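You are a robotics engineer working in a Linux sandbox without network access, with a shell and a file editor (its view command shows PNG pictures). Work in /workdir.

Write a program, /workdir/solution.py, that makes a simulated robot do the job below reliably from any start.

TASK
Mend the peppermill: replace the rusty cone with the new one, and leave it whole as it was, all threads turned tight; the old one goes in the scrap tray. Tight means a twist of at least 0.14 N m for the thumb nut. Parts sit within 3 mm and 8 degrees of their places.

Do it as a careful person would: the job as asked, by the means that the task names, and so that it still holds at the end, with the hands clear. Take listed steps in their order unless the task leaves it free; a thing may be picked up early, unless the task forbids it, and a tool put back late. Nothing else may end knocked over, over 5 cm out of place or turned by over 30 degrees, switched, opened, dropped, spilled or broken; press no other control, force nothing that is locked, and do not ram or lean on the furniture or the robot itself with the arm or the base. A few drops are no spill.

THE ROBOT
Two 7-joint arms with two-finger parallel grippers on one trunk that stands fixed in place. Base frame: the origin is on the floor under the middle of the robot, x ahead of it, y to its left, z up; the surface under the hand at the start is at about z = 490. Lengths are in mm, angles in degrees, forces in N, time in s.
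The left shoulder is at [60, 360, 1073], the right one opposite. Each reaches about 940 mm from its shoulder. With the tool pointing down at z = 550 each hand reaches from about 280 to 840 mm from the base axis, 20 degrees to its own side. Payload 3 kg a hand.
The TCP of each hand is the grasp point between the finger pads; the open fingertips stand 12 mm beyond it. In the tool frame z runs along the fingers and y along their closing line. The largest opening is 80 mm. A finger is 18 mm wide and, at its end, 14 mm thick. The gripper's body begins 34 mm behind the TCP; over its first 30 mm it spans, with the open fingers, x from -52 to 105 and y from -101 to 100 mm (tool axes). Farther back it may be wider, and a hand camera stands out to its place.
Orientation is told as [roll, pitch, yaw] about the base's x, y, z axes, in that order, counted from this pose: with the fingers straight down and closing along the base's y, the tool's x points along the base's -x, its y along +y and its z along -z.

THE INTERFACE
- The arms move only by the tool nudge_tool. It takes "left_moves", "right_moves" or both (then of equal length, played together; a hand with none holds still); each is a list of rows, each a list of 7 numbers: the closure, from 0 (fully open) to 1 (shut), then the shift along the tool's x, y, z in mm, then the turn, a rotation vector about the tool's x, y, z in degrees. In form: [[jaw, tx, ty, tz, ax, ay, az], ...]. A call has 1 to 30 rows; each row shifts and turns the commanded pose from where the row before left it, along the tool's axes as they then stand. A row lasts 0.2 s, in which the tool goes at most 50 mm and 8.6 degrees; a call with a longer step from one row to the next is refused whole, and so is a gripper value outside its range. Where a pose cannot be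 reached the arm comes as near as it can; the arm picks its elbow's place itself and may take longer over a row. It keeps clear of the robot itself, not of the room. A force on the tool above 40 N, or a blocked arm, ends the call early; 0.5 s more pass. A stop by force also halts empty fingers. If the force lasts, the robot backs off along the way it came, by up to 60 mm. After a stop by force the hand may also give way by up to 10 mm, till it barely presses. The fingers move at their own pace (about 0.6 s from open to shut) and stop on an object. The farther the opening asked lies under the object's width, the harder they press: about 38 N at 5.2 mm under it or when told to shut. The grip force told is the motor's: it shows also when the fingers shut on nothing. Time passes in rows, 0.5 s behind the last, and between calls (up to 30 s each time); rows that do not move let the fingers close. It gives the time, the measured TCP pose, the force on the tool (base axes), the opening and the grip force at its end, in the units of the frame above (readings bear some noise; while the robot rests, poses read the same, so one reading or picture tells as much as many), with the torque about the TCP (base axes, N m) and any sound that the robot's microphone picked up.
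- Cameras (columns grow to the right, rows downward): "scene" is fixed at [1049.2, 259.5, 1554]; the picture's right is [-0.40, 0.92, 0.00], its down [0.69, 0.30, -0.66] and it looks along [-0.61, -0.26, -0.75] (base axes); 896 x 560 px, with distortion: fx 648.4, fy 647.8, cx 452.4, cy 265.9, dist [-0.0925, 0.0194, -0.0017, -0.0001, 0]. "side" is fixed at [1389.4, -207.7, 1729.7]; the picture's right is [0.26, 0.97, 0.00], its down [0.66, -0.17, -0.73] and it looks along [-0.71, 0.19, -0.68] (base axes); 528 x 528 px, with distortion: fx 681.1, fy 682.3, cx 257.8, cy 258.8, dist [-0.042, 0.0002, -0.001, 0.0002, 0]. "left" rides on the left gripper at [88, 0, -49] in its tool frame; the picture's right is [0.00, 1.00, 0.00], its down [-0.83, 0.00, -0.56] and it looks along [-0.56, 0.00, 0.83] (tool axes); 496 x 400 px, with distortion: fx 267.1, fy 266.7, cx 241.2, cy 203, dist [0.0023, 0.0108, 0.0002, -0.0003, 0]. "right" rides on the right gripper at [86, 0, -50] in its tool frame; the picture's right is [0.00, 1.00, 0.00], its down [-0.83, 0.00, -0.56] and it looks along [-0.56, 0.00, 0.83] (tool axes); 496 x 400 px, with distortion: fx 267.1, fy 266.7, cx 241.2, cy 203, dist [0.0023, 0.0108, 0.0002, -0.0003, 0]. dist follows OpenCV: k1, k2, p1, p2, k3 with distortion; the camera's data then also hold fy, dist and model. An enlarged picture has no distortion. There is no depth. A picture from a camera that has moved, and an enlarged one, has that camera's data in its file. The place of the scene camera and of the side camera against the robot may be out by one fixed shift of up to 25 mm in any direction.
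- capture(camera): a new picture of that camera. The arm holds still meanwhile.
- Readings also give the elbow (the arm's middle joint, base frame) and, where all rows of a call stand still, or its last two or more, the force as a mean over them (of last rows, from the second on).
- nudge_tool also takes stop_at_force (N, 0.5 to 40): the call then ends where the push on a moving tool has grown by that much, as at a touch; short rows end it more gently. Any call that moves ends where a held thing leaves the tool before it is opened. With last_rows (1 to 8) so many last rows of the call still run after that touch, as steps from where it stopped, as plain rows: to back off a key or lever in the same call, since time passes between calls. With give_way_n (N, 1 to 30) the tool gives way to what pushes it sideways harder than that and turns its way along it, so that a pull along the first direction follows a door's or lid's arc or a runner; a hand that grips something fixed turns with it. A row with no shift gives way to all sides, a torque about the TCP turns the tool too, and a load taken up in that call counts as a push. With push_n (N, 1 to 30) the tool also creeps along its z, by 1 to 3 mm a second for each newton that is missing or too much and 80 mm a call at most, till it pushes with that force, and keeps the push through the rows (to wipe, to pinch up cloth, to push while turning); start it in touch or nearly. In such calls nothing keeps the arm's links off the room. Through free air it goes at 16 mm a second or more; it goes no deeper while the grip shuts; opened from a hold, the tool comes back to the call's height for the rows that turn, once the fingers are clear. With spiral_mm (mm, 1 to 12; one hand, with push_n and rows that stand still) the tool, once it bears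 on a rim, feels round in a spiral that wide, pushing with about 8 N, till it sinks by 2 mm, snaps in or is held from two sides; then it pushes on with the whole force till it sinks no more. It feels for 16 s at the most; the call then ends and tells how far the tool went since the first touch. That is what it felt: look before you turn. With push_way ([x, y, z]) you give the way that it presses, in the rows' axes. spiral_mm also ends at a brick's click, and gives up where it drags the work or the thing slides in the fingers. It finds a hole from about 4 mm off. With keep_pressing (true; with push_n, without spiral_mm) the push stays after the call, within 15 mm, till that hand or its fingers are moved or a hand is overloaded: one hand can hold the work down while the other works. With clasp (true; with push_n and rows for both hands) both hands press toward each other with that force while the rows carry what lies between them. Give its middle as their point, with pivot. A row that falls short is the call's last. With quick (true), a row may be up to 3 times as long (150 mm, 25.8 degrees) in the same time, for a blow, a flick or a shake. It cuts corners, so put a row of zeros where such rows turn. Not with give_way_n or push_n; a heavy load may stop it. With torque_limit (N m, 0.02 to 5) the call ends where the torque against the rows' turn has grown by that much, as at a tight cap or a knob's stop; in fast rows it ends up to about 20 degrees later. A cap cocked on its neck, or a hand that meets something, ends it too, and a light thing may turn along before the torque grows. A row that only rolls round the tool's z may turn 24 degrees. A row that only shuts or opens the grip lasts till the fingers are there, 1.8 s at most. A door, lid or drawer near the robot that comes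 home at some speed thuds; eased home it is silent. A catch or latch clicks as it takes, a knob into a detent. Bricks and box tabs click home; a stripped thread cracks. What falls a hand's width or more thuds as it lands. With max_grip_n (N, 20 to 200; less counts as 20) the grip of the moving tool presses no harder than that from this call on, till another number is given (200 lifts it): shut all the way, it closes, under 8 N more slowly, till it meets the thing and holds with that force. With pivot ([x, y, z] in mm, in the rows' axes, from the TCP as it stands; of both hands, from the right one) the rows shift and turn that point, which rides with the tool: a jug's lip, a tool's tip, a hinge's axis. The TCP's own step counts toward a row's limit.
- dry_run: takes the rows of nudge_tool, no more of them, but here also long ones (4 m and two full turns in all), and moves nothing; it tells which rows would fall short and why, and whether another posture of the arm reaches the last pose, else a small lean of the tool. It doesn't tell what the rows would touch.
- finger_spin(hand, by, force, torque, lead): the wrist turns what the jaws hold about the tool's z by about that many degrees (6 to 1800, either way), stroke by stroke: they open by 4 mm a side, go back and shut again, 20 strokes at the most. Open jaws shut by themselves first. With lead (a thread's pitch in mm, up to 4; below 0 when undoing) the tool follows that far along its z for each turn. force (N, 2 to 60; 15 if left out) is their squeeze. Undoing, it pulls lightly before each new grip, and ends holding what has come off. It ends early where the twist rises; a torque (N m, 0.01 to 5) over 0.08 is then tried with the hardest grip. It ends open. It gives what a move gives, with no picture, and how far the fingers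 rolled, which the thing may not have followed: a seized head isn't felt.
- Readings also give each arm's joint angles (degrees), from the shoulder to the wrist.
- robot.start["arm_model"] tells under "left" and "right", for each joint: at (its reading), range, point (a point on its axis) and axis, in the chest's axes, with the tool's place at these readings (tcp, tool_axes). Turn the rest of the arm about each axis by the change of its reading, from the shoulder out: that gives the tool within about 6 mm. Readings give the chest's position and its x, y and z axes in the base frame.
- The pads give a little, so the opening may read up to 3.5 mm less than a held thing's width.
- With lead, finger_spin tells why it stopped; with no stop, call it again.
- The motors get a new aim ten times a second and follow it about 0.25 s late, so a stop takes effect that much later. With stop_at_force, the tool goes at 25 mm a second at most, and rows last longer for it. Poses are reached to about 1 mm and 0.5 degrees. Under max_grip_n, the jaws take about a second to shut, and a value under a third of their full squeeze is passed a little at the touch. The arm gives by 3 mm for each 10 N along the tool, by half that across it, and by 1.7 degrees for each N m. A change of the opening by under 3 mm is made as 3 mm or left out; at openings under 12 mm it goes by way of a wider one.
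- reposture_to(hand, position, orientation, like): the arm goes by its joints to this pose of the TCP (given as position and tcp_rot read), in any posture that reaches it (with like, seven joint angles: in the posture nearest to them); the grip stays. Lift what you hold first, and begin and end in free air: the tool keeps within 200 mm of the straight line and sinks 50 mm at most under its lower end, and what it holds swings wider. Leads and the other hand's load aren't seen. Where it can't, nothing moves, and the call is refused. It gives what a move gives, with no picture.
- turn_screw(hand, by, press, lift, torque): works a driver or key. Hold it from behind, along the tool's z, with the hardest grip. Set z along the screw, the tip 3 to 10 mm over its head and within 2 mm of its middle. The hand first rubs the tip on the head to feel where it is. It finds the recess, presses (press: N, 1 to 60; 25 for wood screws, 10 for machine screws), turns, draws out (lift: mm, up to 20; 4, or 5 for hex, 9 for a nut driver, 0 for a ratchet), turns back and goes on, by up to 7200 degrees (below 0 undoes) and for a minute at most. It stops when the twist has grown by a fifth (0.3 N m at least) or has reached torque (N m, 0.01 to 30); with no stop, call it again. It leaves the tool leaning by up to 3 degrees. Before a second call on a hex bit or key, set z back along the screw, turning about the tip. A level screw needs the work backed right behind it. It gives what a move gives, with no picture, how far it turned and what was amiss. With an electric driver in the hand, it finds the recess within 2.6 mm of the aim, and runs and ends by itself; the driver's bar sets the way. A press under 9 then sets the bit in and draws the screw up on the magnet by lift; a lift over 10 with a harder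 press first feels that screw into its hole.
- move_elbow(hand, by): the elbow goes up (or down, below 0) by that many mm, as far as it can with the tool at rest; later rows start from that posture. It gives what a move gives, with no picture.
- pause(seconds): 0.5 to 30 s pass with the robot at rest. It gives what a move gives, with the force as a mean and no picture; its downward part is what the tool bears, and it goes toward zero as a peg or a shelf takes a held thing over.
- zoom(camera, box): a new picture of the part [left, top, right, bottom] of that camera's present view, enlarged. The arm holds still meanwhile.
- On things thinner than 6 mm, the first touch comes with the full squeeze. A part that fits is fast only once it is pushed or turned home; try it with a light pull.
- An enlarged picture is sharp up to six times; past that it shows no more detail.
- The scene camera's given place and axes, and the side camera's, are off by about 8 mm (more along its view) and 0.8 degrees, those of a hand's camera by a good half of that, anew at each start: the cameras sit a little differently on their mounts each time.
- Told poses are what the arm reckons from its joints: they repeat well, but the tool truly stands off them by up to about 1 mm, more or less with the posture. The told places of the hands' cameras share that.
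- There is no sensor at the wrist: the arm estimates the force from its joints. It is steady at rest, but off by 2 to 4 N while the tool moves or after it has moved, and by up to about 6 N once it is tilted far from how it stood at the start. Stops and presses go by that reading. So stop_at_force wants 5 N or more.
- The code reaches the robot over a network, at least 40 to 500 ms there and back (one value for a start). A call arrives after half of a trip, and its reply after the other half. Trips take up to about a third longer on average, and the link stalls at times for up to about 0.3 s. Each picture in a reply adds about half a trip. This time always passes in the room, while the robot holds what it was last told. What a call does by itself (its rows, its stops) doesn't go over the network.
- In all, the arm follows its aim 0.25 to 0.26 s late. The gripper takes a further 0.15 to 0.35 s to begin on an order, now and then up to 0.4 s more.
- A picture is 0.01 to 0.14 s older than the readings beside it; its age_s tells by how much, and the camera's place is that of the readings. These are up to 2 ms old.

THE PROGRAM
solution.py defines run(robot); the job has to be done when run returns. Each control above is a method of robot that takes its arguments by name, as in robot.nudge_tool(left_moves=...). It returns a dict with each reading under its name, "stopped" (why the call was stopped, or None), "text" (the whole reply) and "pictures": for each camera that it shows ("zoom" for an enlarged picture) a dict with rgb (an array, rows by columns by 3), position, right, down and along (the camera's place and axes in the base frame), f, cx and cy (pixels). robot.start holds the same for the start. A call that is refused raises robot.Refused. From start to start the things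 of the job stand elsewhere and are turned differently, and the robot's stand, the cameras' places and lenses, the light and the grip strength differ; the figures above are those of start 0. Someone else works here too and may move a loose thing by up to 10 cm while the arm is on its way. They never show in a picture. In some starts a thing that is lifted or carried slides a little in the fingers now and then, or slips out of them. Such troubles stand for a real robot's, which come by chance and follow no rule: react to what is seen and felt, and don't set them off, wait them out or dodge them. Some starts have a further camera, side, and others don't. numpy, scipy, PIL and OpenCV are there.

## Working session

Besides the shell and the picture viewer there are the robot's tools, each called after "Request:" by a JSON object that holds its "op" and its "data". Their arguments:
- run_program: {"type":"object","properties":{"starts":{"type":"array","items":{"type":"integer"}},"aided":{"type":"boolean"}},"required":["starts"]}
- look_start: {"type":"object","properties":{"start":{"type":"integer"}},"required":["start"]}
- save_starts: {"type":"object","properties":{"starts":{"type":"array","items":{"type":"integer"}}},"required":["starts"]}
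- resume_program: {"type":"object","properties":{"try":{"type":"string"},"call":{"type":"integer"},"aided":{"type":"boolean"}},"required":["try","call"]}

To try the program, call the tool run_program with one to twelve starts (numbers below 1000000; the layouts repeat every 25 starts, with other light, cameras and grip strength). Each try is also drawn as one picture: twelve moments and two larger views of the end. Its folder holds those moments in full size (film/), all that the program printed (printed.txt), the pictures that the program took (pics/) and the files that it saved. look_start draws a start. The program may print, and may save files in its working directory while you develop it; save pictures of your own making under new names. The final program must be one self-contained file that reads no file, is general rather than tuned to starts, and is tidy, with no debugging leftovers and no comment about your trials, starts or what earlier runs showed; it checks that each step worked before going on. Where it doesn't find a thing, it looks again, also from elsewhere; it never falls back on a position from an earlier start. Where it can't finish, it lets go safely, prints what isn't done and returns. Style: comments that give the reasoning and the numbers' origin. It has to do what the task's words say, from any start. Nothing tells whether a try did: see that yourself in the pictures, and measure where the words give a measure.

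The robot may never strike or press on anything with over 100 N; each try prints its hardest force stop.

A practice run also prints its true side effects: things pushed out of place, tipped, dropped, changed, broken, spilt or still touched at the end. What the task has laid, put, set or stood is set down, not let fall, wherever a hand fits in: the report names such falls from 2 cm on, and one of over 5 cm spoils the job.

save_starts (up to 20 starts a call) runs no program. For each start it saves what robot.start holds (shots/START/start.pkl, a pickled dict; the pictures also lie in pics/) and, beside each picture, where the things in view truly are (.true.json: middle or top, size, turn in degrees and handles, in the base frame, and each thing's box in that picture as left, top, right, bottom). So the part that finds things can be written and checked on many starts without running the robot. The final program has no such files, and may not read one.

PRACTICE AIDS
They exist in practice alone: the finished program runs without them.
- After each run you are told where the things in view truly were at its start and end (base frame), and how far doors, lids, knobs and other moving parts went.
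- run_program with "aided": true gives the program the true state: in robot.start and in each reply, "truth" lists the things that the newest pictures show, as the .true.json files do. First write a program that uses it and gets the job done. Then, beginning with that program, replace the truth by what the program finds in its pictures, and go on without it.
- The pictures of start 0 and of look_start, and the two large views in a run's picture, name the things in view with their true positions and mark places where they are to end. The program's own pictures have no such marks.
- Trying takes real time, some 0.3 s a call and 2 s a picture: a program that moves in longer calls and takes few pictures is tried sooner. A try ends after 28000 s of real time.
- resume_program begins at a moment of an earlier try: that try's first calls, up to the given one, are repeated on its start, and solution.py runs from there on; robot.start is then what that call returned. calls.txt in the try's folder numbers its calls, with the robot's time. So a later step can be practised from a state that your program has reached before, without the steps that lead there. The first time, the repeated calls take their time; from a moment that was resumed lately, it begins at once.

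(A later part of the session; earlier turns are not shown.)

```bash
cd /workdir && cat src/c_vision.py src/d_arm.py
```

```text
# --------------------------------------------------------------------------------------- vision

class View:
    """A picture with its camera. error leads from the camera's told pose to its true one."""

    def __init__(self, picture, error=np.eye(4)):
        self.told = shift(*picture['position'])
        self.told[:3, :3] = np.array([picture[k] for k in ('right', 'down', 'along')]).T
        self.pose = self.told @ error
        self.focal = np.array([picture['f'], picture.get('fy', picture['f'])])
        self.centre = np.array([picture['cx'], picture['cy']])
        self.rgb = np.ascontiguousarray(picture['rgb'])
        if picture.get('dist') is not None:
            matrix = np.vstack([np.c_[np.diag(self.focal), self.centre], [0, 0, 1]])
            self.rgb = cv2.undistort(self.rgb, matrix, np.array(picture['dist'], float))
        self.limit = np.array(self.rgb.shape[1::-1]) - 1
        smooth = cv2.GaussianBlur(self.rgb.astype(np.float32), (0, 0), 1.0)
        self.gy, self.gx = np.gradient(smooth, axis=(0, 1))
        # Most pixels show no edge, so the median slope is that of the grain.
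        self.grain = max(1.5, 2.5 * float(np.median(np.sqrt((self.gx**2 + self.gy**2).sum(2)))))
        self.fields = {}
        self.screens = []   # (shape, pose) of known things that may hide others

    def pixels(self, local):
        """The pixels of points that are given in the camera's frame."""
        return self.centre + self.focal * local[..., :2] / np.maximum(local[..., 2:], 1.0)

    def at_height(self, pixels, height):
        rays = np.c_[(pixels - self.centre) / self.focal, np.ones(len(pixels))]
        rays = rays @ self.pose[:3, :3].T
        return self.pose[:3, 3] + rays * (height - self.pose[2, 3]) / rays[:, 2:]

    def scale(self, point):
        """Pixels per mm at a point."""
        return self.focal[0] / max(apply(inv(self.pose), point)[2], 1.0)

    def shows(self, pixels):
        return ((pixels > 2) & (pixels < self.limit - 2)).all(axis=-1)

    def colours(self, points):
        u, v = np.moveaxis(self.pixels(apply(inv(self.pose), points)), -1, 0)
        return np.stack([map_coordinates(self.rgb[..., c].astype(np.float32), [v, u], order=1)
                         for c in range(3)], -1)

    def field(self, blur):
        """Edge directions as complex numbers of twice the angle, whatever the contrast."""
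        if blur not in self.fields:
            xx, yy, xy = ((a * b).sum(2) for a, b in
                          ((self.gx, self.gx), (self.gy, self.gy), (self.gx, self.gy)))
            level = cv2.dilate(xx + yy, np.ones((5, 5))) + self.grain**2
            parts = [cv2.GaussianBlur(v / level, (0, 0), blur) for v in (xx - yy, 2 * xy)]
            self.fields[blur] = np.pad(parts[0] + 1j * parts[1], 1).astype(np.complex64)
        return self.fields[blur]

    def outline(self, shape, local, coarse=1.0):
        """The edges of a shape posed in the camera's frame: points, pixels, pixel normals."""
        points, directions = shape.edges(inv(local)[:3, 3], coarse)
        for screen, pose in self.screens:
            camera = inv(pose) @ self.pose
            seen = ~screen.hides(apply(camera @ local, points), camera[:3, 3])
            points, directions = points[seen], directions[seen]
        pixels = self.pixels(apply(local, points))
        along = self.pixels(apply(local, points + 1e-3 * directions)) - pixels
        along /= np.linalg.norm(along, axis=1, keepdims=True) + 1e-12
        return points, pixels, along[:, ::-1] * [1, -1]

    def in_sight(self, shape, pose):
        """The share of a shape's edges that is in the picture and not behind other things."""
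        local = inv(self.pose) @ pose
        return (self.shows(self.outline(shape, local)[1]).sum()
                / max(len(shape.edges(inv(local)[:3, 3])[0]), 1))

    def edges_near(self, pixels, normals, reach):
        """The offset of the likeliest edge along each normal, and its weight from 0 to 1."""
        t = np.arange(-math.ceil(reach) - 1.0, math.ceil(reach) + 1.5, 0.5)
        spots = (pixels[:, None] + t[:, None] * normals[:, None]).astype(np.float32)
        gx, gy = (cv2.remap(g, spots, None, cv2.INTER_LINEAR) for g in (self.gx, self.gy))
        across = ((gx * normals[:, :1, None] + gy * normals[:, 1:, None]) ** 2).sum(2)
        total = (gx**2 + gy**2).sum(2)
        before, here, after = across[:, :-2], across[:, 1:-1], across[:, 2:]
        # An edge counts if it runs within 25 degrees of the model's.
        peak = (here >= before) & (here > after) & (here > 0.82 * total[:, 1:-1])
        weight = peak * here / (here + self.grain**2)
        best = (np.arange(len(pixels)), (weight * np.exp(-(t[1:-1] / reach) ** 2)).argmax(1))
        a, b, c = before[best], here[best], after[best]
        offset = t[1:-1][best[1]] + 0.25 * (a - c) / np.minimum(a - 2 * b + c, -1e-6)
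        return np.clip(offset, t[0], t[-1]), weight[best] * self.shows(pixels)


def fit(sights, place, spread, reaches=(1.5, 1.0, 0.6, 0.4)):
    """Find the parameters that lay the shapes' edges on those of the pictures.

    sights lists (view, shape); place(parameters) gives each shape's pose in its camera's frame;
    spread is how far each parameter is expected to lie from zero. Each round looks for edges
    within its reach, in mm. Returns the parameters and the share of the edges that was found.
    """
    spread = np.array(spread, float)
    x = np.zeros(len(spread))
    for reach in reaches:
        matches = []
        for (view, shape), local in zip(sights, place(x)):
            scale = view.focal[0] / max(apply(local, shape.middle)[2], 1.0)
            points, pixels, normals = view.outline(shape, local)
            if len(points) < 20:
                return x, 0.0
            offset, weight = view.edges_near(pixels, normals, max(reach * scale, 4 * reach))
            # The models are good to about 0.15 mm, the edges in a picture to half a pixel.
            matches.append((view, points, pixels + offset[:, None] * normals, normals, weight,
                            max(0.15 * scale, 0.5)))

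        def misfit(x):
            return np.concatenate([
                ((view.pixels(apply(local, points)) - target) * normals).sum(1) / noise
                for (view, points, target, normals, _, noise), local in zip(matches, place(x))])

        found = np.concatenate([m[4] for m in matches])
        # Neighbouring points share their errors: a picture counts as 25 independent ones.
        worth = np.concatenate([m[4] * 25 / len(m[4]) for m in matches])
        error = misfit(x)
        slopes = np.array([(misfit(x + d) - error) / 0.01 for d in 0.01 * np.eye(len(x))]).T
        step = np.zeros(len(x))
        for _ in range(6):
            weight = worth / (1 + ((error + slopes @ step) / (3 * reach)) ** 2)
            step = -np.linalg.solve(slopes.T @ (weight[:, None] * slopes) + np.diag(spread**-2),
                                    slopes.T @ (weight * error) + x * spread**-2)
        x = x + step
    return x, float(np.mean(found * (abs(misfit(x)) < 2)))


def refine(view, shape, pose, spread, axes=np.eye(3)):
    """Fit one pose. spread holds for shifts along and turns about the axes (base by default)."""
    def moved(x):
        return (shift(*(pose[:3, 3] + axes @ x[:3])) @ turn(*(axes @ x[3:]))
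                @ shift(*-pose[:3, 3]) @ pose)
    camera = inv(view.pose)
    x, share = fit([(view, shape)], lambda x: [camera @ moved(x)], spread)
    return share, moved(x)


def scan(view, shape, poses, half, ways=np.eye(3)[:2]):
    """Slide the shape from each pose by up to half along two ways; the best places come first."""
    camera, hits = inv(view.pose), []
    for pose in poses:
        middle = apply(pose, shape.middle)
        scale = view.scale(middle)
        blur = max(1.0, round(0.6 * min(shape.step, 1.5) * scale * 2) / 2)
        points, pixels, normals = view.outline(shape, camera @ pose, coarse=2.0)
        if len(points) < 20:
            continue
        ticks = np.linspace(-half, half, 1 + 2 * math.ceil(half * scale / blur / 1.2))
        slides = np.stack(np.meshgrid(ticks, ticks), -1).reshape(-1, 2) @ ways
        local = (apply(camera @ pose, points) + (slides @ camera[:3, :3].T)[:, None])
        spots = np.clip(view.pixels(local.astype(np.float32)) + 1.5, 0, view.limit + 2).astype(int)
        wanted = (normals[:, 0] - 1j * normals[:, 1]) ** 2 / len(points)
        score = (view.field(blur)[spots[..., 1], spots[..., 0]] @ wanted.astype(np.complex64)).real
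        hits.append((float(score.max()) * math.sqrt(blur), shift(*slides[score.argmax()]) @ pose))
    return [pose for _, pose in sorted(hits, key=lambda hit: -hit[0])]


def locate(view, shape, poses, half, spread, axes=np.eye(3), tries=3):
    """The best fit (share of edges found, pose) near the poses, sliding in the axes' x-y plane."""
    hits = scan(view, shape, poses, half, axes.T[:2])[:tries]
    return max((refine(view, shape, pose, spread, axes) for pose in hits),
               key=lambda hit: hit[0], default=(0.0, poses[0]))


def blue_bowls(view):
    """Where the mill's blue hopper may be, as rough middles of its rim; the largest comes first."""
    red, green, blue = np.moveaxis(cv2.blur(view.rgb, (3, 3)) + 6.0, -1, 0)
    mask = ((blue > 1.3 * green) & (blue > 1.6 * red)).astype(np.uint8)
    mask = cv2.morphologyEx(mask, cv2.MORPH_OPEN, np.ones((3, 3)))
    count, labels, stats, middles = cv2.connectedComponentsWithStats(mask)
    found, used = [], np.zeros(count, bool)
    for label in sorted(range(1, count), key=lambda k: -stats[k, cv2.CC_STAT_AREA])[:5]:
        if used[label] or stats[label, cv2.CC_STAT_AREA] < 60:
            continue
        # Bridge and crank cut the bowl into several patches.
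        near = np.linalg.norm(middles - middles[label], axis=1) < stats[label, 2:4].max()
        used |= near
        rows, columns = np.nonzero(near[labels] & (labels > 0))
        rays = np.c_[(np.c_[columns, rows] - view.centre) / view.focal, np.ones(len(rows))]
        rays /= np.linalg.norm(rays, axis=1, keepdims=True)
        # Seen head-on from any side, the bowl is as wide as its rim, which gives its distance.
        facing = Rotation.align_vectors([[0, 0, 1]], [rays.mean(axis=0)])[0]
        rays = facing.apply(rays)
        middle, radius = cv2.minEnclosingCircle((rays[:, :2] / rays[:, 2:]).astype(np.float32))
        local = facing.inv().apply([*middle, 1.0]) * HOPPER_RADIUS / radius
        found.append(apply(view.pose, local))
    # The job is set out on a table in front of the robot.
    return [rim for rim in found if 250 < rim[0] < 1150 and abs(rim[1]) < 750 and rim[2] > 450]


def oddities(view, size, height):
    """Where unknown things stand out from the ground, as points at a height, and how much."""
    scale = view.focal[0] / (view.pose[2, 3] - height)
    ground = cv2.medianBlur(view.rgb, min(2 * int(1.75 * size * scale) + 1, 255))
    odd = np.abs(np.log((view.rgb + 12.0) / (ground + 12.0))).max(axis=2).astype(np.float32)
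    known = np.zeros(odd.shape, np.uint8)
    for shape, pose in view.screens:
        for piece in shape.pieces:
            pixels = view.pixels(apply(inv(view.pose) @ pose, piece.surface(8.0)))
            cv2.fillConvexPoly(known, cv2.convexHull(pixels.clip(-9999, 9999).astype(np.int32)), 1)
    odd[cv2.dilate(known, np.ones((7, 7))) > 0] = 0
    # The opening takes out what is as thin as a groove in the table.
    odd = cv2.morphologyEx(odd, cv2.MORPH_OPEN, np.ones((3, 3)))
    odd = cv2.GaussianBlur(odd, (0, 0), 5 * scale)
    window = np.ones((1 + 2 * int(min(size, 30) * scale),) * 2)
    # The grain of the wood differs from its surroundings by up to a fifth.
    rows, columns = np.nonzero((odd == cv2.dilate(odd, window)) & (odd > 0.22))
    return view.at_height(np.c_[columns, rows], height), odd[rows, columns]


# ------------------------------------------------------------------------------------------ arm

DOWN = np.diag([-1.0, 1.0, -1.0, 1.0])   # the tool at roll, pitch and yaw zero


def tool(position, yaw, lean=(0.0, 0.0)):
    """A tool pose: fingers down, turned by yaw, then leaned by a level rotation vector."""
    return shift(*position) @ turn(*lean) @ turn(z=yaw) @ DOWN


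class Arm:
    """One arm. Rows count from the commanded pose, so that is kept here as aim."""

    def __init__(self, robot, side):
        self.robot, self.side = robot, side
        self.shoulder = np.array([60.0, 360.0 if side == 'left' else -360.0, 1073.0])
        low, high = robot.start['arm_model'][side]['range'][6]
        self.roll_middle, self.roll_half = (low + high) / 2, (high - low) / 2
        self.read(robot.start)
        self.aim = self.pose
        self.asked = min(self.opening, 80.0)

    def read(self, reply):
        angles = reply[f'{self.side}_tcp_rot']
        self.pose = shift(*reply[f'{self.side}_position'])
        self.pose[:3, :3] = Rotation.from_euler('xyz', angles, degrees=True).as_matrix()
        self.pose = self.pose @ DOWN
        self.opening = reply[f'{self.side}_opening']
        self.force = np.array(reply[f'{self.side}_wrist_force'])
        self.torque = np.array(reply[f'{self.side}_wrist_torque'])

    def middle_yaw(self, position):
        """The yaw at which the last joint is in the middle of its range."""
        return bearing(position - self.shoulder) + self.roll_middle

    def coordinates(self, pose):
        """Position, yaw and lean of a pose, with the yaw counted as the last joint runs."""
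        axis = np.cross([0, 0, -1], pose[:3, 2])
        lean = axis[:2] / max(np.linalg.norm(axis), 1e-9) * tilt(pose @ DOWN)
        middle = self.middle_yaw(pose[:3, 3])
        yaw = bearing((turn(*-lean) @ pose @ DOWN)[:3, 0])
        return np.array([*pose[:3, 3], middle + wrap(yaw - middle), *lean])

    def slack(self, pose):
        """How far a pose lies within reach.

        By the arm's model the wrist is 210 mm behind the TCP and 88 mm off the tool's axis, and
        the stretched arm carries it 719 mm from the shoulder.
        """
        behind = pose[:3, 3] - 210 * pose[:3, 2] - self.shoulder
        along = behind @ pose[:3, 2]
        return 719 - math.hypot(along, math.sqrt(behind @ behind - along**2) - 88)

    def reaches(self, pose):
        off = abs(self.coordinates(pose)[3] - self.middle_yaw(pose[:3, 3]))
        return self.slack(pose) > 0 and off < self.roll_half - 12

    def within_reach(self, pose, margin=12.0):
        """The pose, drawn in level toward the shoulder as far as needed."""
        while self.slack(pose) < margin and apart(pose, shift(*self.shoulder)) > 300:
            inward = (self.shoulder - pose[:3, 3])[:2]
            pose = shift(*(2 * inward / np.linalg.norm(inward))) @ pose
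        return pose

    def play(self, poses, **options):
        """Run one row to each pose. Returns why the arm stopped short, or None."""
        for first in range(0, len(poses), 30):
            rows = []
            for pose in poses[first:first + 30]:
                step = inv(self.aim) @ pose
                angles = Rotation.from_matrix(step[:3, :3]).as_rotvec(degrees=True)
                rows.append([1 - self.asked / 80, *step[:3, 3].tolist(), *angles.tolist()])
                self.aim = pose
            reply = self.robot.nudge_tool(**{f'{self.side}_moves': rows}, **options)
            self.read(reply)
            if reply['stopped'] or 'push_n' in options:
                self.aim = self.pose
            if reply['stopped']:
                return reply['stopped']
        return None

    def line(self, start, goal, step=45.0, angle=8.0):
        """Poses from start to goal, with a shorter step at each end for a gentle start and stop."""
        a, b = self.coordinates(start), self.coordinates(goal)
        swing = abs(b[3] - a[3]) + np.linalg.norm(b[4:] - a[4:])
        count = math.ceil(max(np.linalg.norm(b[:3] - a[:3]) / step, swing / angle, 1e-6))
        shares = np.append((np.arange(count) + 0.5) / count, 1.0)
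        return [tool(c[:3], c[3], c[4:]) for c in a + shares[:, None] * (b - a)]

    def move(self, *goals):
        """Go through free air, resting at each goal so that the lagging arm cuts no corner."""
        poses = []
        for start, goal in zip((self.aim, *goals), goals):
            if not np.allclose(start, goal, atol=0.01):
                poses += self.line(start, goal) + [goal]
        stopped = self.play(poses + [goals[-1]])
        # One reading may be a millimetre short of settled, but their mean is the true aim.
        aim, reading = self.coordinates(self.aim), self.coordinates(self.pose)
        c = aim + (reading - aim) * (0.2 if np.abs(reading - aim).max() < 3 else 1.0)
        self.aim = tool(c[:3], c[3], c[4:])
        return stopped

    def feel(self, goal, force=6.0, speed=25.0):
        """Go slowly toward the goal until the push grows by force. Returns why it stopped."""
        poses = self.line(self.aim, goal, step=speed * 0.2, angle=2.0)
        stopped = self.play(poses, stop_at_force=force)
        way = goal[:3, 3] - poses[0][:3, 3]
        if stopped and np.linalg.norm(way) > 0.1:
            # The aim now lies on the line, as far along as the tool got.
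            left = (goal[:3, 3] - self.pose[:3, 3]) @ way / (way @ way)
            self.aim = shift(*(-left * way)) @ goal
        return stopped

    def grip(self, opening):
        """Set the fingers in a call of its own: they begin late, and must be done before a move."""
        self.asked = opening
        self.play([self.aim])
```

```bash
cd /workdir && cat src/e_eyes.py
```

```text
# ------------------------------------------------------------------------- seeing and getting about

FOUND = 0.45   # the share of a model's edges that has to show for a thing to count as found
LOOK_HEIGHT = RIM + 120.0   # the TCP over the mill's foot for a look: any held part clears the tip


class Bench:
    """What is known of the things on the table, and the looks and paths that go with it."""

    def __init__(self, robot):
        self.robot = robot
        self.arm = Arm(robot, 'left')
        self.lens = View(robot.start['pictures']['left'])
        self.mount = inv(self.arm.pose) @ self.lens.told
        self.error = np.eye(4)
        self.mill = self.board = None
        self.stack = {}    # the parts on the spindle, each with its pose in the mill's frame
        self.loose = {}    # the things on the table, each with its pose
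        self.lost = {}     # the things that have to be looked for, each with its last known place
        self.held = None   # the part in the fingers
        self.hold = None   # its pose in the tool frame
        self.grip_width = 0.0

    def place(self, part):
        return self.mill @ self.stack[part]

    def things(self, but=()):
        """Shape and pose of everything that stands on the table or sits on the spindle."""
        known = [(part.shape, self.place(part)) for part in self.stack if part not in but]
        known += [(thing.shape, pose) for thing, pose in self.loose.items() if thing not in but]
        return known + [(shape, pose) for shape, pose in ((MILL, self.mill), (BOARD, self.board))
                        if pose is not None and shape not in but]

    def table(self):
        return self.mill[2, 3] - BOARD_THICKNESS

    def clearance(self, pose, opening, but=(), load=True):
        """The least gap between the hand at this pose, with its load, and anything else."""
        points = [PALM.points] + [block.surface(6.0) for block in finger_blocks(opening)]
        if self.held and load:
            points.append(apply(self.hold, self.held.shape.points))
        points = apply(pose, np.vstack(points))
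        return min([points[:, 2].min() - self.table()]
                   + [shape.gap(apply(inv(at), points)).min() for shape, at in self.things(but)])

    def move(self, *goals):
        self.heed(self.arm.move(*goals))

    def heed(self, stopped):
        """After a move that had to run to its end."""
        self.check_fingers()
        if stopped:
            raise Setback(f'the arm was stopped: {stopped}')

    def check_fingers(self):
        if self.held and self.arm.opening < self.grip_width - 4:
            part, self.held = self.held, None
            self.lost[part] = self.arm.pose[:3, 3]
            raise Setback(f'the {part.name} slipped out of the fingers')

    def travel(self, goal):
        """Up, across and down. It crosses as low as is safe, so that a slip would fall little."""
        ends = (self.arm.aim, goal)
        opening = max(self.arm.opening, self.arm.asked)
        lowest = max(pose[2, 3] for pose in ends)
        for height in np.arange(lowest, max(lowest, self.mill[2, 3] + 280) + 1, 15):
            a, b = (self.arm.within_reach(shift(z=height - pose[2, 3]) @ pose, 0) for pose in ends)
            if all(self.clearance(pose, opening) > 10 for pose in self.arm.line(a, b, step=20)):
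                break
        self.move(a, b, goal)

    def look(self, points, margin, but=()):
        """An enlarged picture that shows these points and margin mm around them."""
        local = apply(inv(self.arm.pose @ self.mount @ self.error), points)
        pixels = self.lens.pixels(local)
        extra = margin * self.lens.focal[0] / max(local[:, 2].mean(), 50.0)
        low = np.clip(pixels.min(axis=0) - extra, 0, self.lens.limit)
        high = np.clip(pixels.max(axis=0) + extra, 0, self.lens.limit)
        # The box keeps the picture's proportions, and more than six times shows nothing new.
        half = self.lens.limit / 2 * np.clip(((high - low) / self.lens.limit).max(), 1 / 6, 1)
        middle = np.clip((low + high) / 2, half, self.lens.limit - half)
        box = np.round([*(middle - half), *(middle + half)]).astype(int).tolist()
        view = View(self.robot.zoom(camera='left', box=box)['pictures']['zoom'], self.error)
        view.screens = [(Shape(4.0, *finger_blocks(self.arm.opening)), self.arm.pose)]
        view.screens += [(shape, pose) for shape, pose in self.things(but) if shape is not BOARD]
        if self.held and self.held not in but:
            view.screens.append((self.held.shape, self.arm.pose @ self.hold))
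        return view

    def vantage(self, point, height, swing=0.0):
        """A tool pose from which the camera, 88 mm behind the TCP, sees the point well."""
        yaw = bearing(point - self.arm.shoulder) + swing
        return self.arm.within_reach(tool(point + [0, 0, height], yaw))

    # ----- the mill

    def spot_mill(self, view, height=None):
        """The mill's pose from its blue bowl and its edges; its yaw is good up to quarter turns."""
        best = (0.0, None)
        eye = view.pose[:3, 3]
        for rim in blue_bowls(view):
            if height is None:
                stretches = np.arange(0.86, 1.07, 0.02)
            else:
                stretches = [(height + RIM - eye[2]) / (rim[2] - eye[2])]
            poses = [shift(*(eye + (rim - eye) * stretch)) @ shift(z=-RIM) @ turn(z=yaw)
                     for stretch in stretches for yaw in range(0, 90, 5)]
            spread = [5, 5, 10 if height is None else 0.3, 0.1, 0.1, 5]
            best = max(best, locate(view, MILL, poses, 9, spread, tries=5), key=lambda hit: hit[0])
        return best[1] if best[0] > 0.35 else None

    def first_sight(self):
        """Find the mill from high up: where the cameras first showed blue, else all over."""
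        height = self.arm.pose[2, 3]
        guesses = [rim for picture in self.robot.start['pictures'].values()
                   for rim in blue_bowls(View(picture))[:1]]
        for x, y, *_ in guesses + [(x, y) for x in (700, 500) for y in (150, -100, 400)]:
            self.move(self.arm.within_reach(tool((x - 60, y, height), 0)))
            picture = self.robot.capture(camera='left')['pictures']['left']
            for rim in blue_bowls(View(picture)):
                view = self.look([rim - [0, 0, 20]], 115)
                pose = self.spot_mill(view)
                if pose is not None:
                    return view, pose
        raise Failure('the mill was not found')

    def calibrate(self):
        """Find the mill and, together with it, how the camera truly sits on the hand.

        The camera may be 12 mm off its told place, and a bore leaves a play of 0.4 mm. Views of
        the mill from three sides show the level part of that error and the camera's turn; the
        finger pads show the part along the fingers.
        """
        view, pose = self.first_sight()
        self.mill = pose
        views, poses = [view], [pose]
        for swing in (0, 130, -130):
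            over = self.mill[:3, 3] + [0, 0, LOOK_HEIGHT + 15]
            self.travel(self.arm.within_reach(tool(over, self.arm.middle_yaw(over) + swing)))
            view = self.look(self.mill_top(), 25, but=[MILL])
            pose = self.spot_mill(view)
            if pose is None or apart(pose, self.mill) > 35:
                raise Setback('the mill was not where it had been seen')
            views.append(view)
            poses.append(pose)

        # A first guess: the shift of the camera that makes the views agree on the mill's place.
        rows = [np.c_[np.eye(3), -view.told[:3, :3]] for view in views] + [np.eye(6)[3:] / 20]
        guess = np.linalg.lstsq(np.vstack(rows), np.concatenate([p[:3, 3] for p in poses]
                                                                + [np.zeros(3)]), rcond=None)[0]
        mill, error = shift(*guess[:3]) @ turn(z=bearing(pose[:3, 0])), shift(*guess[3:])
        sights = [(view, MILL) for view in views]
        spread = [8, 8, 8, 0.7, 0.7, 0.7, 8, 8, 8, 0.02, 0.02, 3]

        def place(x):
            camera = inv(varied(error, x[:6]))
            return [camera @ (inv(view.told) @ varied(mill, x[6:]) if shape is MILL
                              else inv(self.mount)) for view, shape in sights]

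        x, _ = fit(sights, place, spread, (4, 3, 2, 1, 0.6))
        mill, error = varied(mill, x[6:]), varied(error, x[:6])

        self.error = error
        self.travel(self.arm.within_reach(tool(over, self.arm.middle_yaw(over))))
        rises = []
        for opening in (20.0, 40.0):
            self.arm.grip(opening)
            pads = fingers(self.arm.opening)
            view = self.look(apply(self.arm.pose, pads.points), 14)
            view.screens = []
            starts = [shift(z=dz) @ self.arm.pose for dz in np.arange(-14, 14.1, 0.5)]
            share, pose = locate(view, pads, starts, 1.5, [1, 1, 3, 0.1, 0.1, 0.1])
            if share < FOUND:
                raise Setback('the finger pads were not seen')
            rises.append(pose[2, 3] - self.arm.pose[2, 3])
            sights.append((view, pads))
        # Pads that seem too high mean a camera, and with it a mill, that lie lower.
        lower = shift(z=-np.mean(rises))
        mill, error = lower @ mill, inv(view.told) @ lower @ view.told @ error
        x, share = fit(sights, place, spread)
        if share < FOUND:
            raise Setback('the views of the mill disagree')
        self.mill, self.error = self.level(varied(mill, x[6:])), varied(error, x[:6])

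    @staticmethod
    def level(pose):
        return shift(*pose[:3, 3]) @ turn(z=bearing(pose[:3, 0]))

    def mill_top(self):
        return apply(self.mill, [(x, y, 85) for x in (-64, 64) for y in (-64, 64)]
                     + [(0, 0, SPINDLE_TIP + 14)])

    def see_mill(self):
        """Renew the mill's pose from where the hand is. Returns the picture."""
        view = self.look(self.mill_top(), 3, but=[MILL])
        poses = [self.mill @ turn(z=yaw) for yaw in (0, -4, 4, -8, 8, -12, 12)]
        share, pose = locate(view, MILL, poses, 5, [3, 3, 0.3, 0.05, 0.05, 5], tries=2)
        if share < FOUND:
            self.find_mill_again()
            raise Setback('the mill had been moved')
        self.mill = self.level(pose)
        return view

    def find_mill_again(self):
        self.move(self.arm.within_reach(shift(z=self.mill[2, 3] + 300 - self.arm.aim[2, 3])
                                        @ self.arm.aim))
        for swing in (0, -100, 70):
            self.travel(self.vantage(self.mill[:3, 3], 330, swing))
            view = self.look([self.mill[:3, 3] + [0, 0, RIM]], 200, but=[MILL, *self.stack])
            pose = self.spot_mill(view, self.mill[2, 3])
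            if pose is not None:
                old = bearing(self.mill[:3, 0])
                self.mill = shift(*pose[:3, 3]) @ turn(z=old + wrap(bearing(pose[:3, 0]) - old, 90))
                return
        raise Failure('the mill was not found again')

    def see_on_spindle(self, view, part, yaws, rises):
        """The best fit of a part on the spindle: share of edges found, pose in the mill's frame."""
        screens = view.screens
        view.screens = [s for s in screens if s[0] not in (part.shape, MILL)] + [(MILL, self.mill)]
        poses = [self.mill @ shift(z=part.seat + rise) @ turn(z=yaw)
                 for yaw in yaws for rise in rises]
        # A loose crank sags by some degrees, the other parts stay level.
        lean = 2.5 if part is crank else 0.5
        share, pose = locate(view, part.shape, poses, 0.3, [0.2, 0.2, 1, lean, lean, 4])
        view.screens = screens
        local = inv(self.mill) @ pose
        return share, shift(z=local[2, 3]) @ turn(z=bearing(local[:3, 0]))

    def see_nut(self):
        """Renew the mill's pose and the nut's height on it. Returns its rise over the seat."""
        share, pose = self.see_on_spindle(self.see_mill(), nut, [0], np.arange(-1, 10, 0.4))
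        if share < 0.3:   # the picture's edge cuts off the dome
            self.lost[nut] = self.mill[:3, 3]
            del self.stack[nut]
            raise Setback('the thumb nut was not seen on the spindle')
        self.stack[nut] = pose
        return pose[2, 3] - nut.seat

    def see_crank(self):
        """Renew the crank's yaw. The nut or a finger may hide its arm, so try other sides."""
        sweep = apply(self.mill, [(x, y, crank.seat + 20) for x in (-75, 75) for y in (-75, 75)])
        for swing in (None, 100, -60):
            if swing:
                self.travel(self.vantage(self.mill[:3, 3], LOOK_HEIGHT + 15, swing))
            view = self.look(sweep, 0, but=[crank])
            share, pose = self.see_on_spindle(view, crank, range(0, 360, 3), [0])
            if share > FOUND:
                self.stack[crank] = shift(z=crank.seat) @ turn(z=bearing(pose[:3, 0]))
                return
        raise Setback('the crank was not seen on the spindle')

    def see_hold(self):
        """Renew the held part's pose. Between the pads it can slide, and swing about their line."""
        part, pose = self.held, self.arm.pose @ self.hold
        points = part.shape.points[np.hypot(*part.shape.points[:, :2].T) < 60]
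        view = self.look(apply(pose, points), 8, but=[part])
        axes = self.arm.pose[:3, [2, 0, 1]]
        share, seen = refine(view, part.shape, pose, [0.5, 0.5, 0.5, 2, 0.5, 1], axes)
        poses = [self.arm.pose @ turn(y=swing) @ self.hold for swing in range(-18, 19, 3)]
        other, slid = locate(view, part.shape, poses, 7, [3, 3, 0.5, 2, 0.5, 4], axes)
        if other > share + 0.05:
            share, seen = other, slid
        if share < FOUND:
            raise Setback(f'the {part.name} was not seen in the fingers')
        self.hold = inv(self.arm.pose) @ seen

    # ----- the table

    def survey(self):
        """Find the green board, and map the bare table top between it and the robot."""
        x, y, top = self.mill[:3, 3]
        self.travel(tool((x - 230, y + 40, top + 380), 0))
        view = View(self.robot.capture(camera='left')['pictures']['left'], self.error)
        cell, origin = 4.0, np.array([x - 400, y - 480])
        grid = origin + cell * np.stack(np.meshgrid(np.arange(190), np.arange(240)), -1)

        def colours(height):
            return np.log(view.colours(np.dstack([grid, 0 * grid[..., 0] + height])) + 4)

        red, green, blue = np.moveaxis(colours(top), -1, 0)
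        mask = ((green - red > 0.15) & (green - blue > -0.1)).astype(np.uint8)
        patches = cv2.findContours(cv2.morphologyEx(mask, cv2.MORPH_OPEN, np.ones((3, 3))),
                                   cv2.RETR_EXTERNAL, cv2.CHAIN_APPROX_NONE)[0]
        patches = [patch for patch in patches if cv2.contourArea(patch) * cell**2 > 4000]
        if not patches:
            raise Setback('the board was not seen')
        middle, sides, yaw = cv2.minAreaRect(np.vstack(patches))
        self.board = (shift(*(origin + cell * np.array(middle)), self.table())
                      @ turn(z=yaw if sides[0] > sides[1] else yaw + 90))

        # Bare wood is what looks like the strip just around the board; its grooves are narrow.
        colour = cv2.medianBlur(colours(self.table()), 5)
        gap = BOARD.gap(apply(inv(self.board), np.dstack([grid, 0 * red + top - 1])))
        unlike = colour - np.median(colour[(gap > 20) & (gap < 60)], axis=0)
        wood = ((abs(unlike[..., 0] - unlike[..., 1]) < 0.12) & (abs(unlike[..., 1]) < 0.4)
                & (abs(unlike[..., 1] - unlike[..., 2]) < 0.25) & (gap > 0))
        room = cell * cv2.distanceTransform(np.pad(wood, 1).astype(np.uint8), cv2.DIST_L2, 3)
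        self.bare = lambda points: map_coordinates(
            room, ((points[:, :2] - origin) / cell + 1).T[::-1], order=1)
        self.spots = sorted(grid[::4, ::4][room[1:-1:4, 1:-1:4] > 40],
                            key=lambda spot: np.linalg.norm(spot - [x, y]))

    # ----- loose things

    def floors(self, point):
        """The heights on which a thing may rest near a point."""
        gap = BOARD.gap(apply(inv(self.board), [*point[:2], self.table() + 7]))
        return [height for height, there in ((self.mill[2, 3], gap < 30), (self.table(), gap >= -7))
                if there]

    def see_close(self, thing, pose, half):
        """The thing's pose within half mm of this one, from an enlarged picture, or None."""
        rest, period = max(thing.rests, key=lambda rest: rest[0][2, :3] @ pose[2, :3])
        view = self.look(apply(pose, thing.shape.points), half, but=[thing])
        yaw = bearing((pose @ inv(rest))[:3, 0])
        poses = [shift(*pose[:2, 3], floor) @ turn(z=yaw + swing) @ rest
                 for floor in self.floors(pose[:3, 3])
                 for swing in (np.arange(-16, 17, 4) if period else [0])]
        lean = 3.0 if period else 0.3
        share, pose = locate(view, thing.shape, poses, half, [5, 5, 0.5, lean, lean, 5])
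        return pose if share > FOUND and view.in_sight(thing.shape, pose) > 0.5 else None

    def see_lying(self, thing, point):
        """The thing's pose if it lies at about this point, turned any way; else None."""
        shape = thing.shape
        view = self.look([point], 2 * shape.size + 5, but=[thing])
        hits = [(FOUND, None)]
        for rest, period in thing.rests:
            centred = shift(*-apply(rest, shape.middle)[:2]) @ rest
            poses = [shift(*point[:2], floor) @ turn(z=yaw) @ centred
                     for floor in self.floors(point)
                     for yaw in np.arange(0, period or 1, 300 / shape.size)]
            lean = 3.0 if period else 0.3
            share, pose = locate(view, shape, poses, shape.size, [5, 5, 1, lean, lean, 8], tries=4)
            points = apply(pose, shape.points)
            if view.in_sight(shape, pose) > 0.6 and all(
                    other.gap(apply(inv(at), points)).min() > -3
                    for other, at in self.things(but=[BOARD])):
                hits.append((share, pose))
        pose = max(hits, key=lambda hit: hit[0])[1]
        return None if pose is None else self.see_close(thing, pose, 4)

    def search(self, thing, around):
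        """Look for a thing near a point from two sides, then farther out."""
        self.loose.pop(thing, None)
        self.lost[thing] = around
        outer = [(0, 250), (0, -250), (-220, 0), (200, 0), (-220, 300), (-220, -300)]
        for offset, swing in itertools.product([(0, 0)] + outer, (0, -130)):
            middle = np.array([*(around[:2] + offset), self.mill[2, 3]])
            if not 300 < apart(shift(*middle), shift(*self.arm.shoulder)) < 1000:
                continue
            self.travel(self.vantage(middle, 300, swing))
            points, strength = oddities(self.look([middle], 1000), thing.shape.size, middle[2] + 8)
            distance = np.linalg.norm(points - middle, axis=1)
            order = np.argsort(-np.minimum(strength, 0.8) / (100 + distance))
            for point in points[order][distance[order] < 270][:10]:
                pose = self.see_lying(thing, point)
                if pose is not None:
                    self.loose[thing] = pose
                    del self.lost[thing]
                    return
        raise Failure(f'the {thing.name} was not found')

    def find_lost(self, part):
        """A part that slipped may have slid back down the spindle, or lie on the table."""
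        last = self.lost[part]
        self.arm.grip(40.0)
        if apart(shift(*last), self.mill) < 100:
            self.travel(self.vantage(self.mill[:3, 3], LOOK_HEIGHT))
            self.see_mill()
            sweep = np.vstack([apply(self.mill @ shift(z=part.seat) @ turn(z=yaw), part.shape.points)
                               for yaw in range(0, 360, 90)])
            yaws = range(0, part.period, 3) if part in (crank, bridge) else [0]
            share, pose = self.see_on_spindle(self.look(sweep, 10), part, yaws,
                                              [0] if part is crank else range(10))
            if share > FOUND:
                self.stack[part] = pose
                del self.lost[part]
                return
        self.search(part, last)
```

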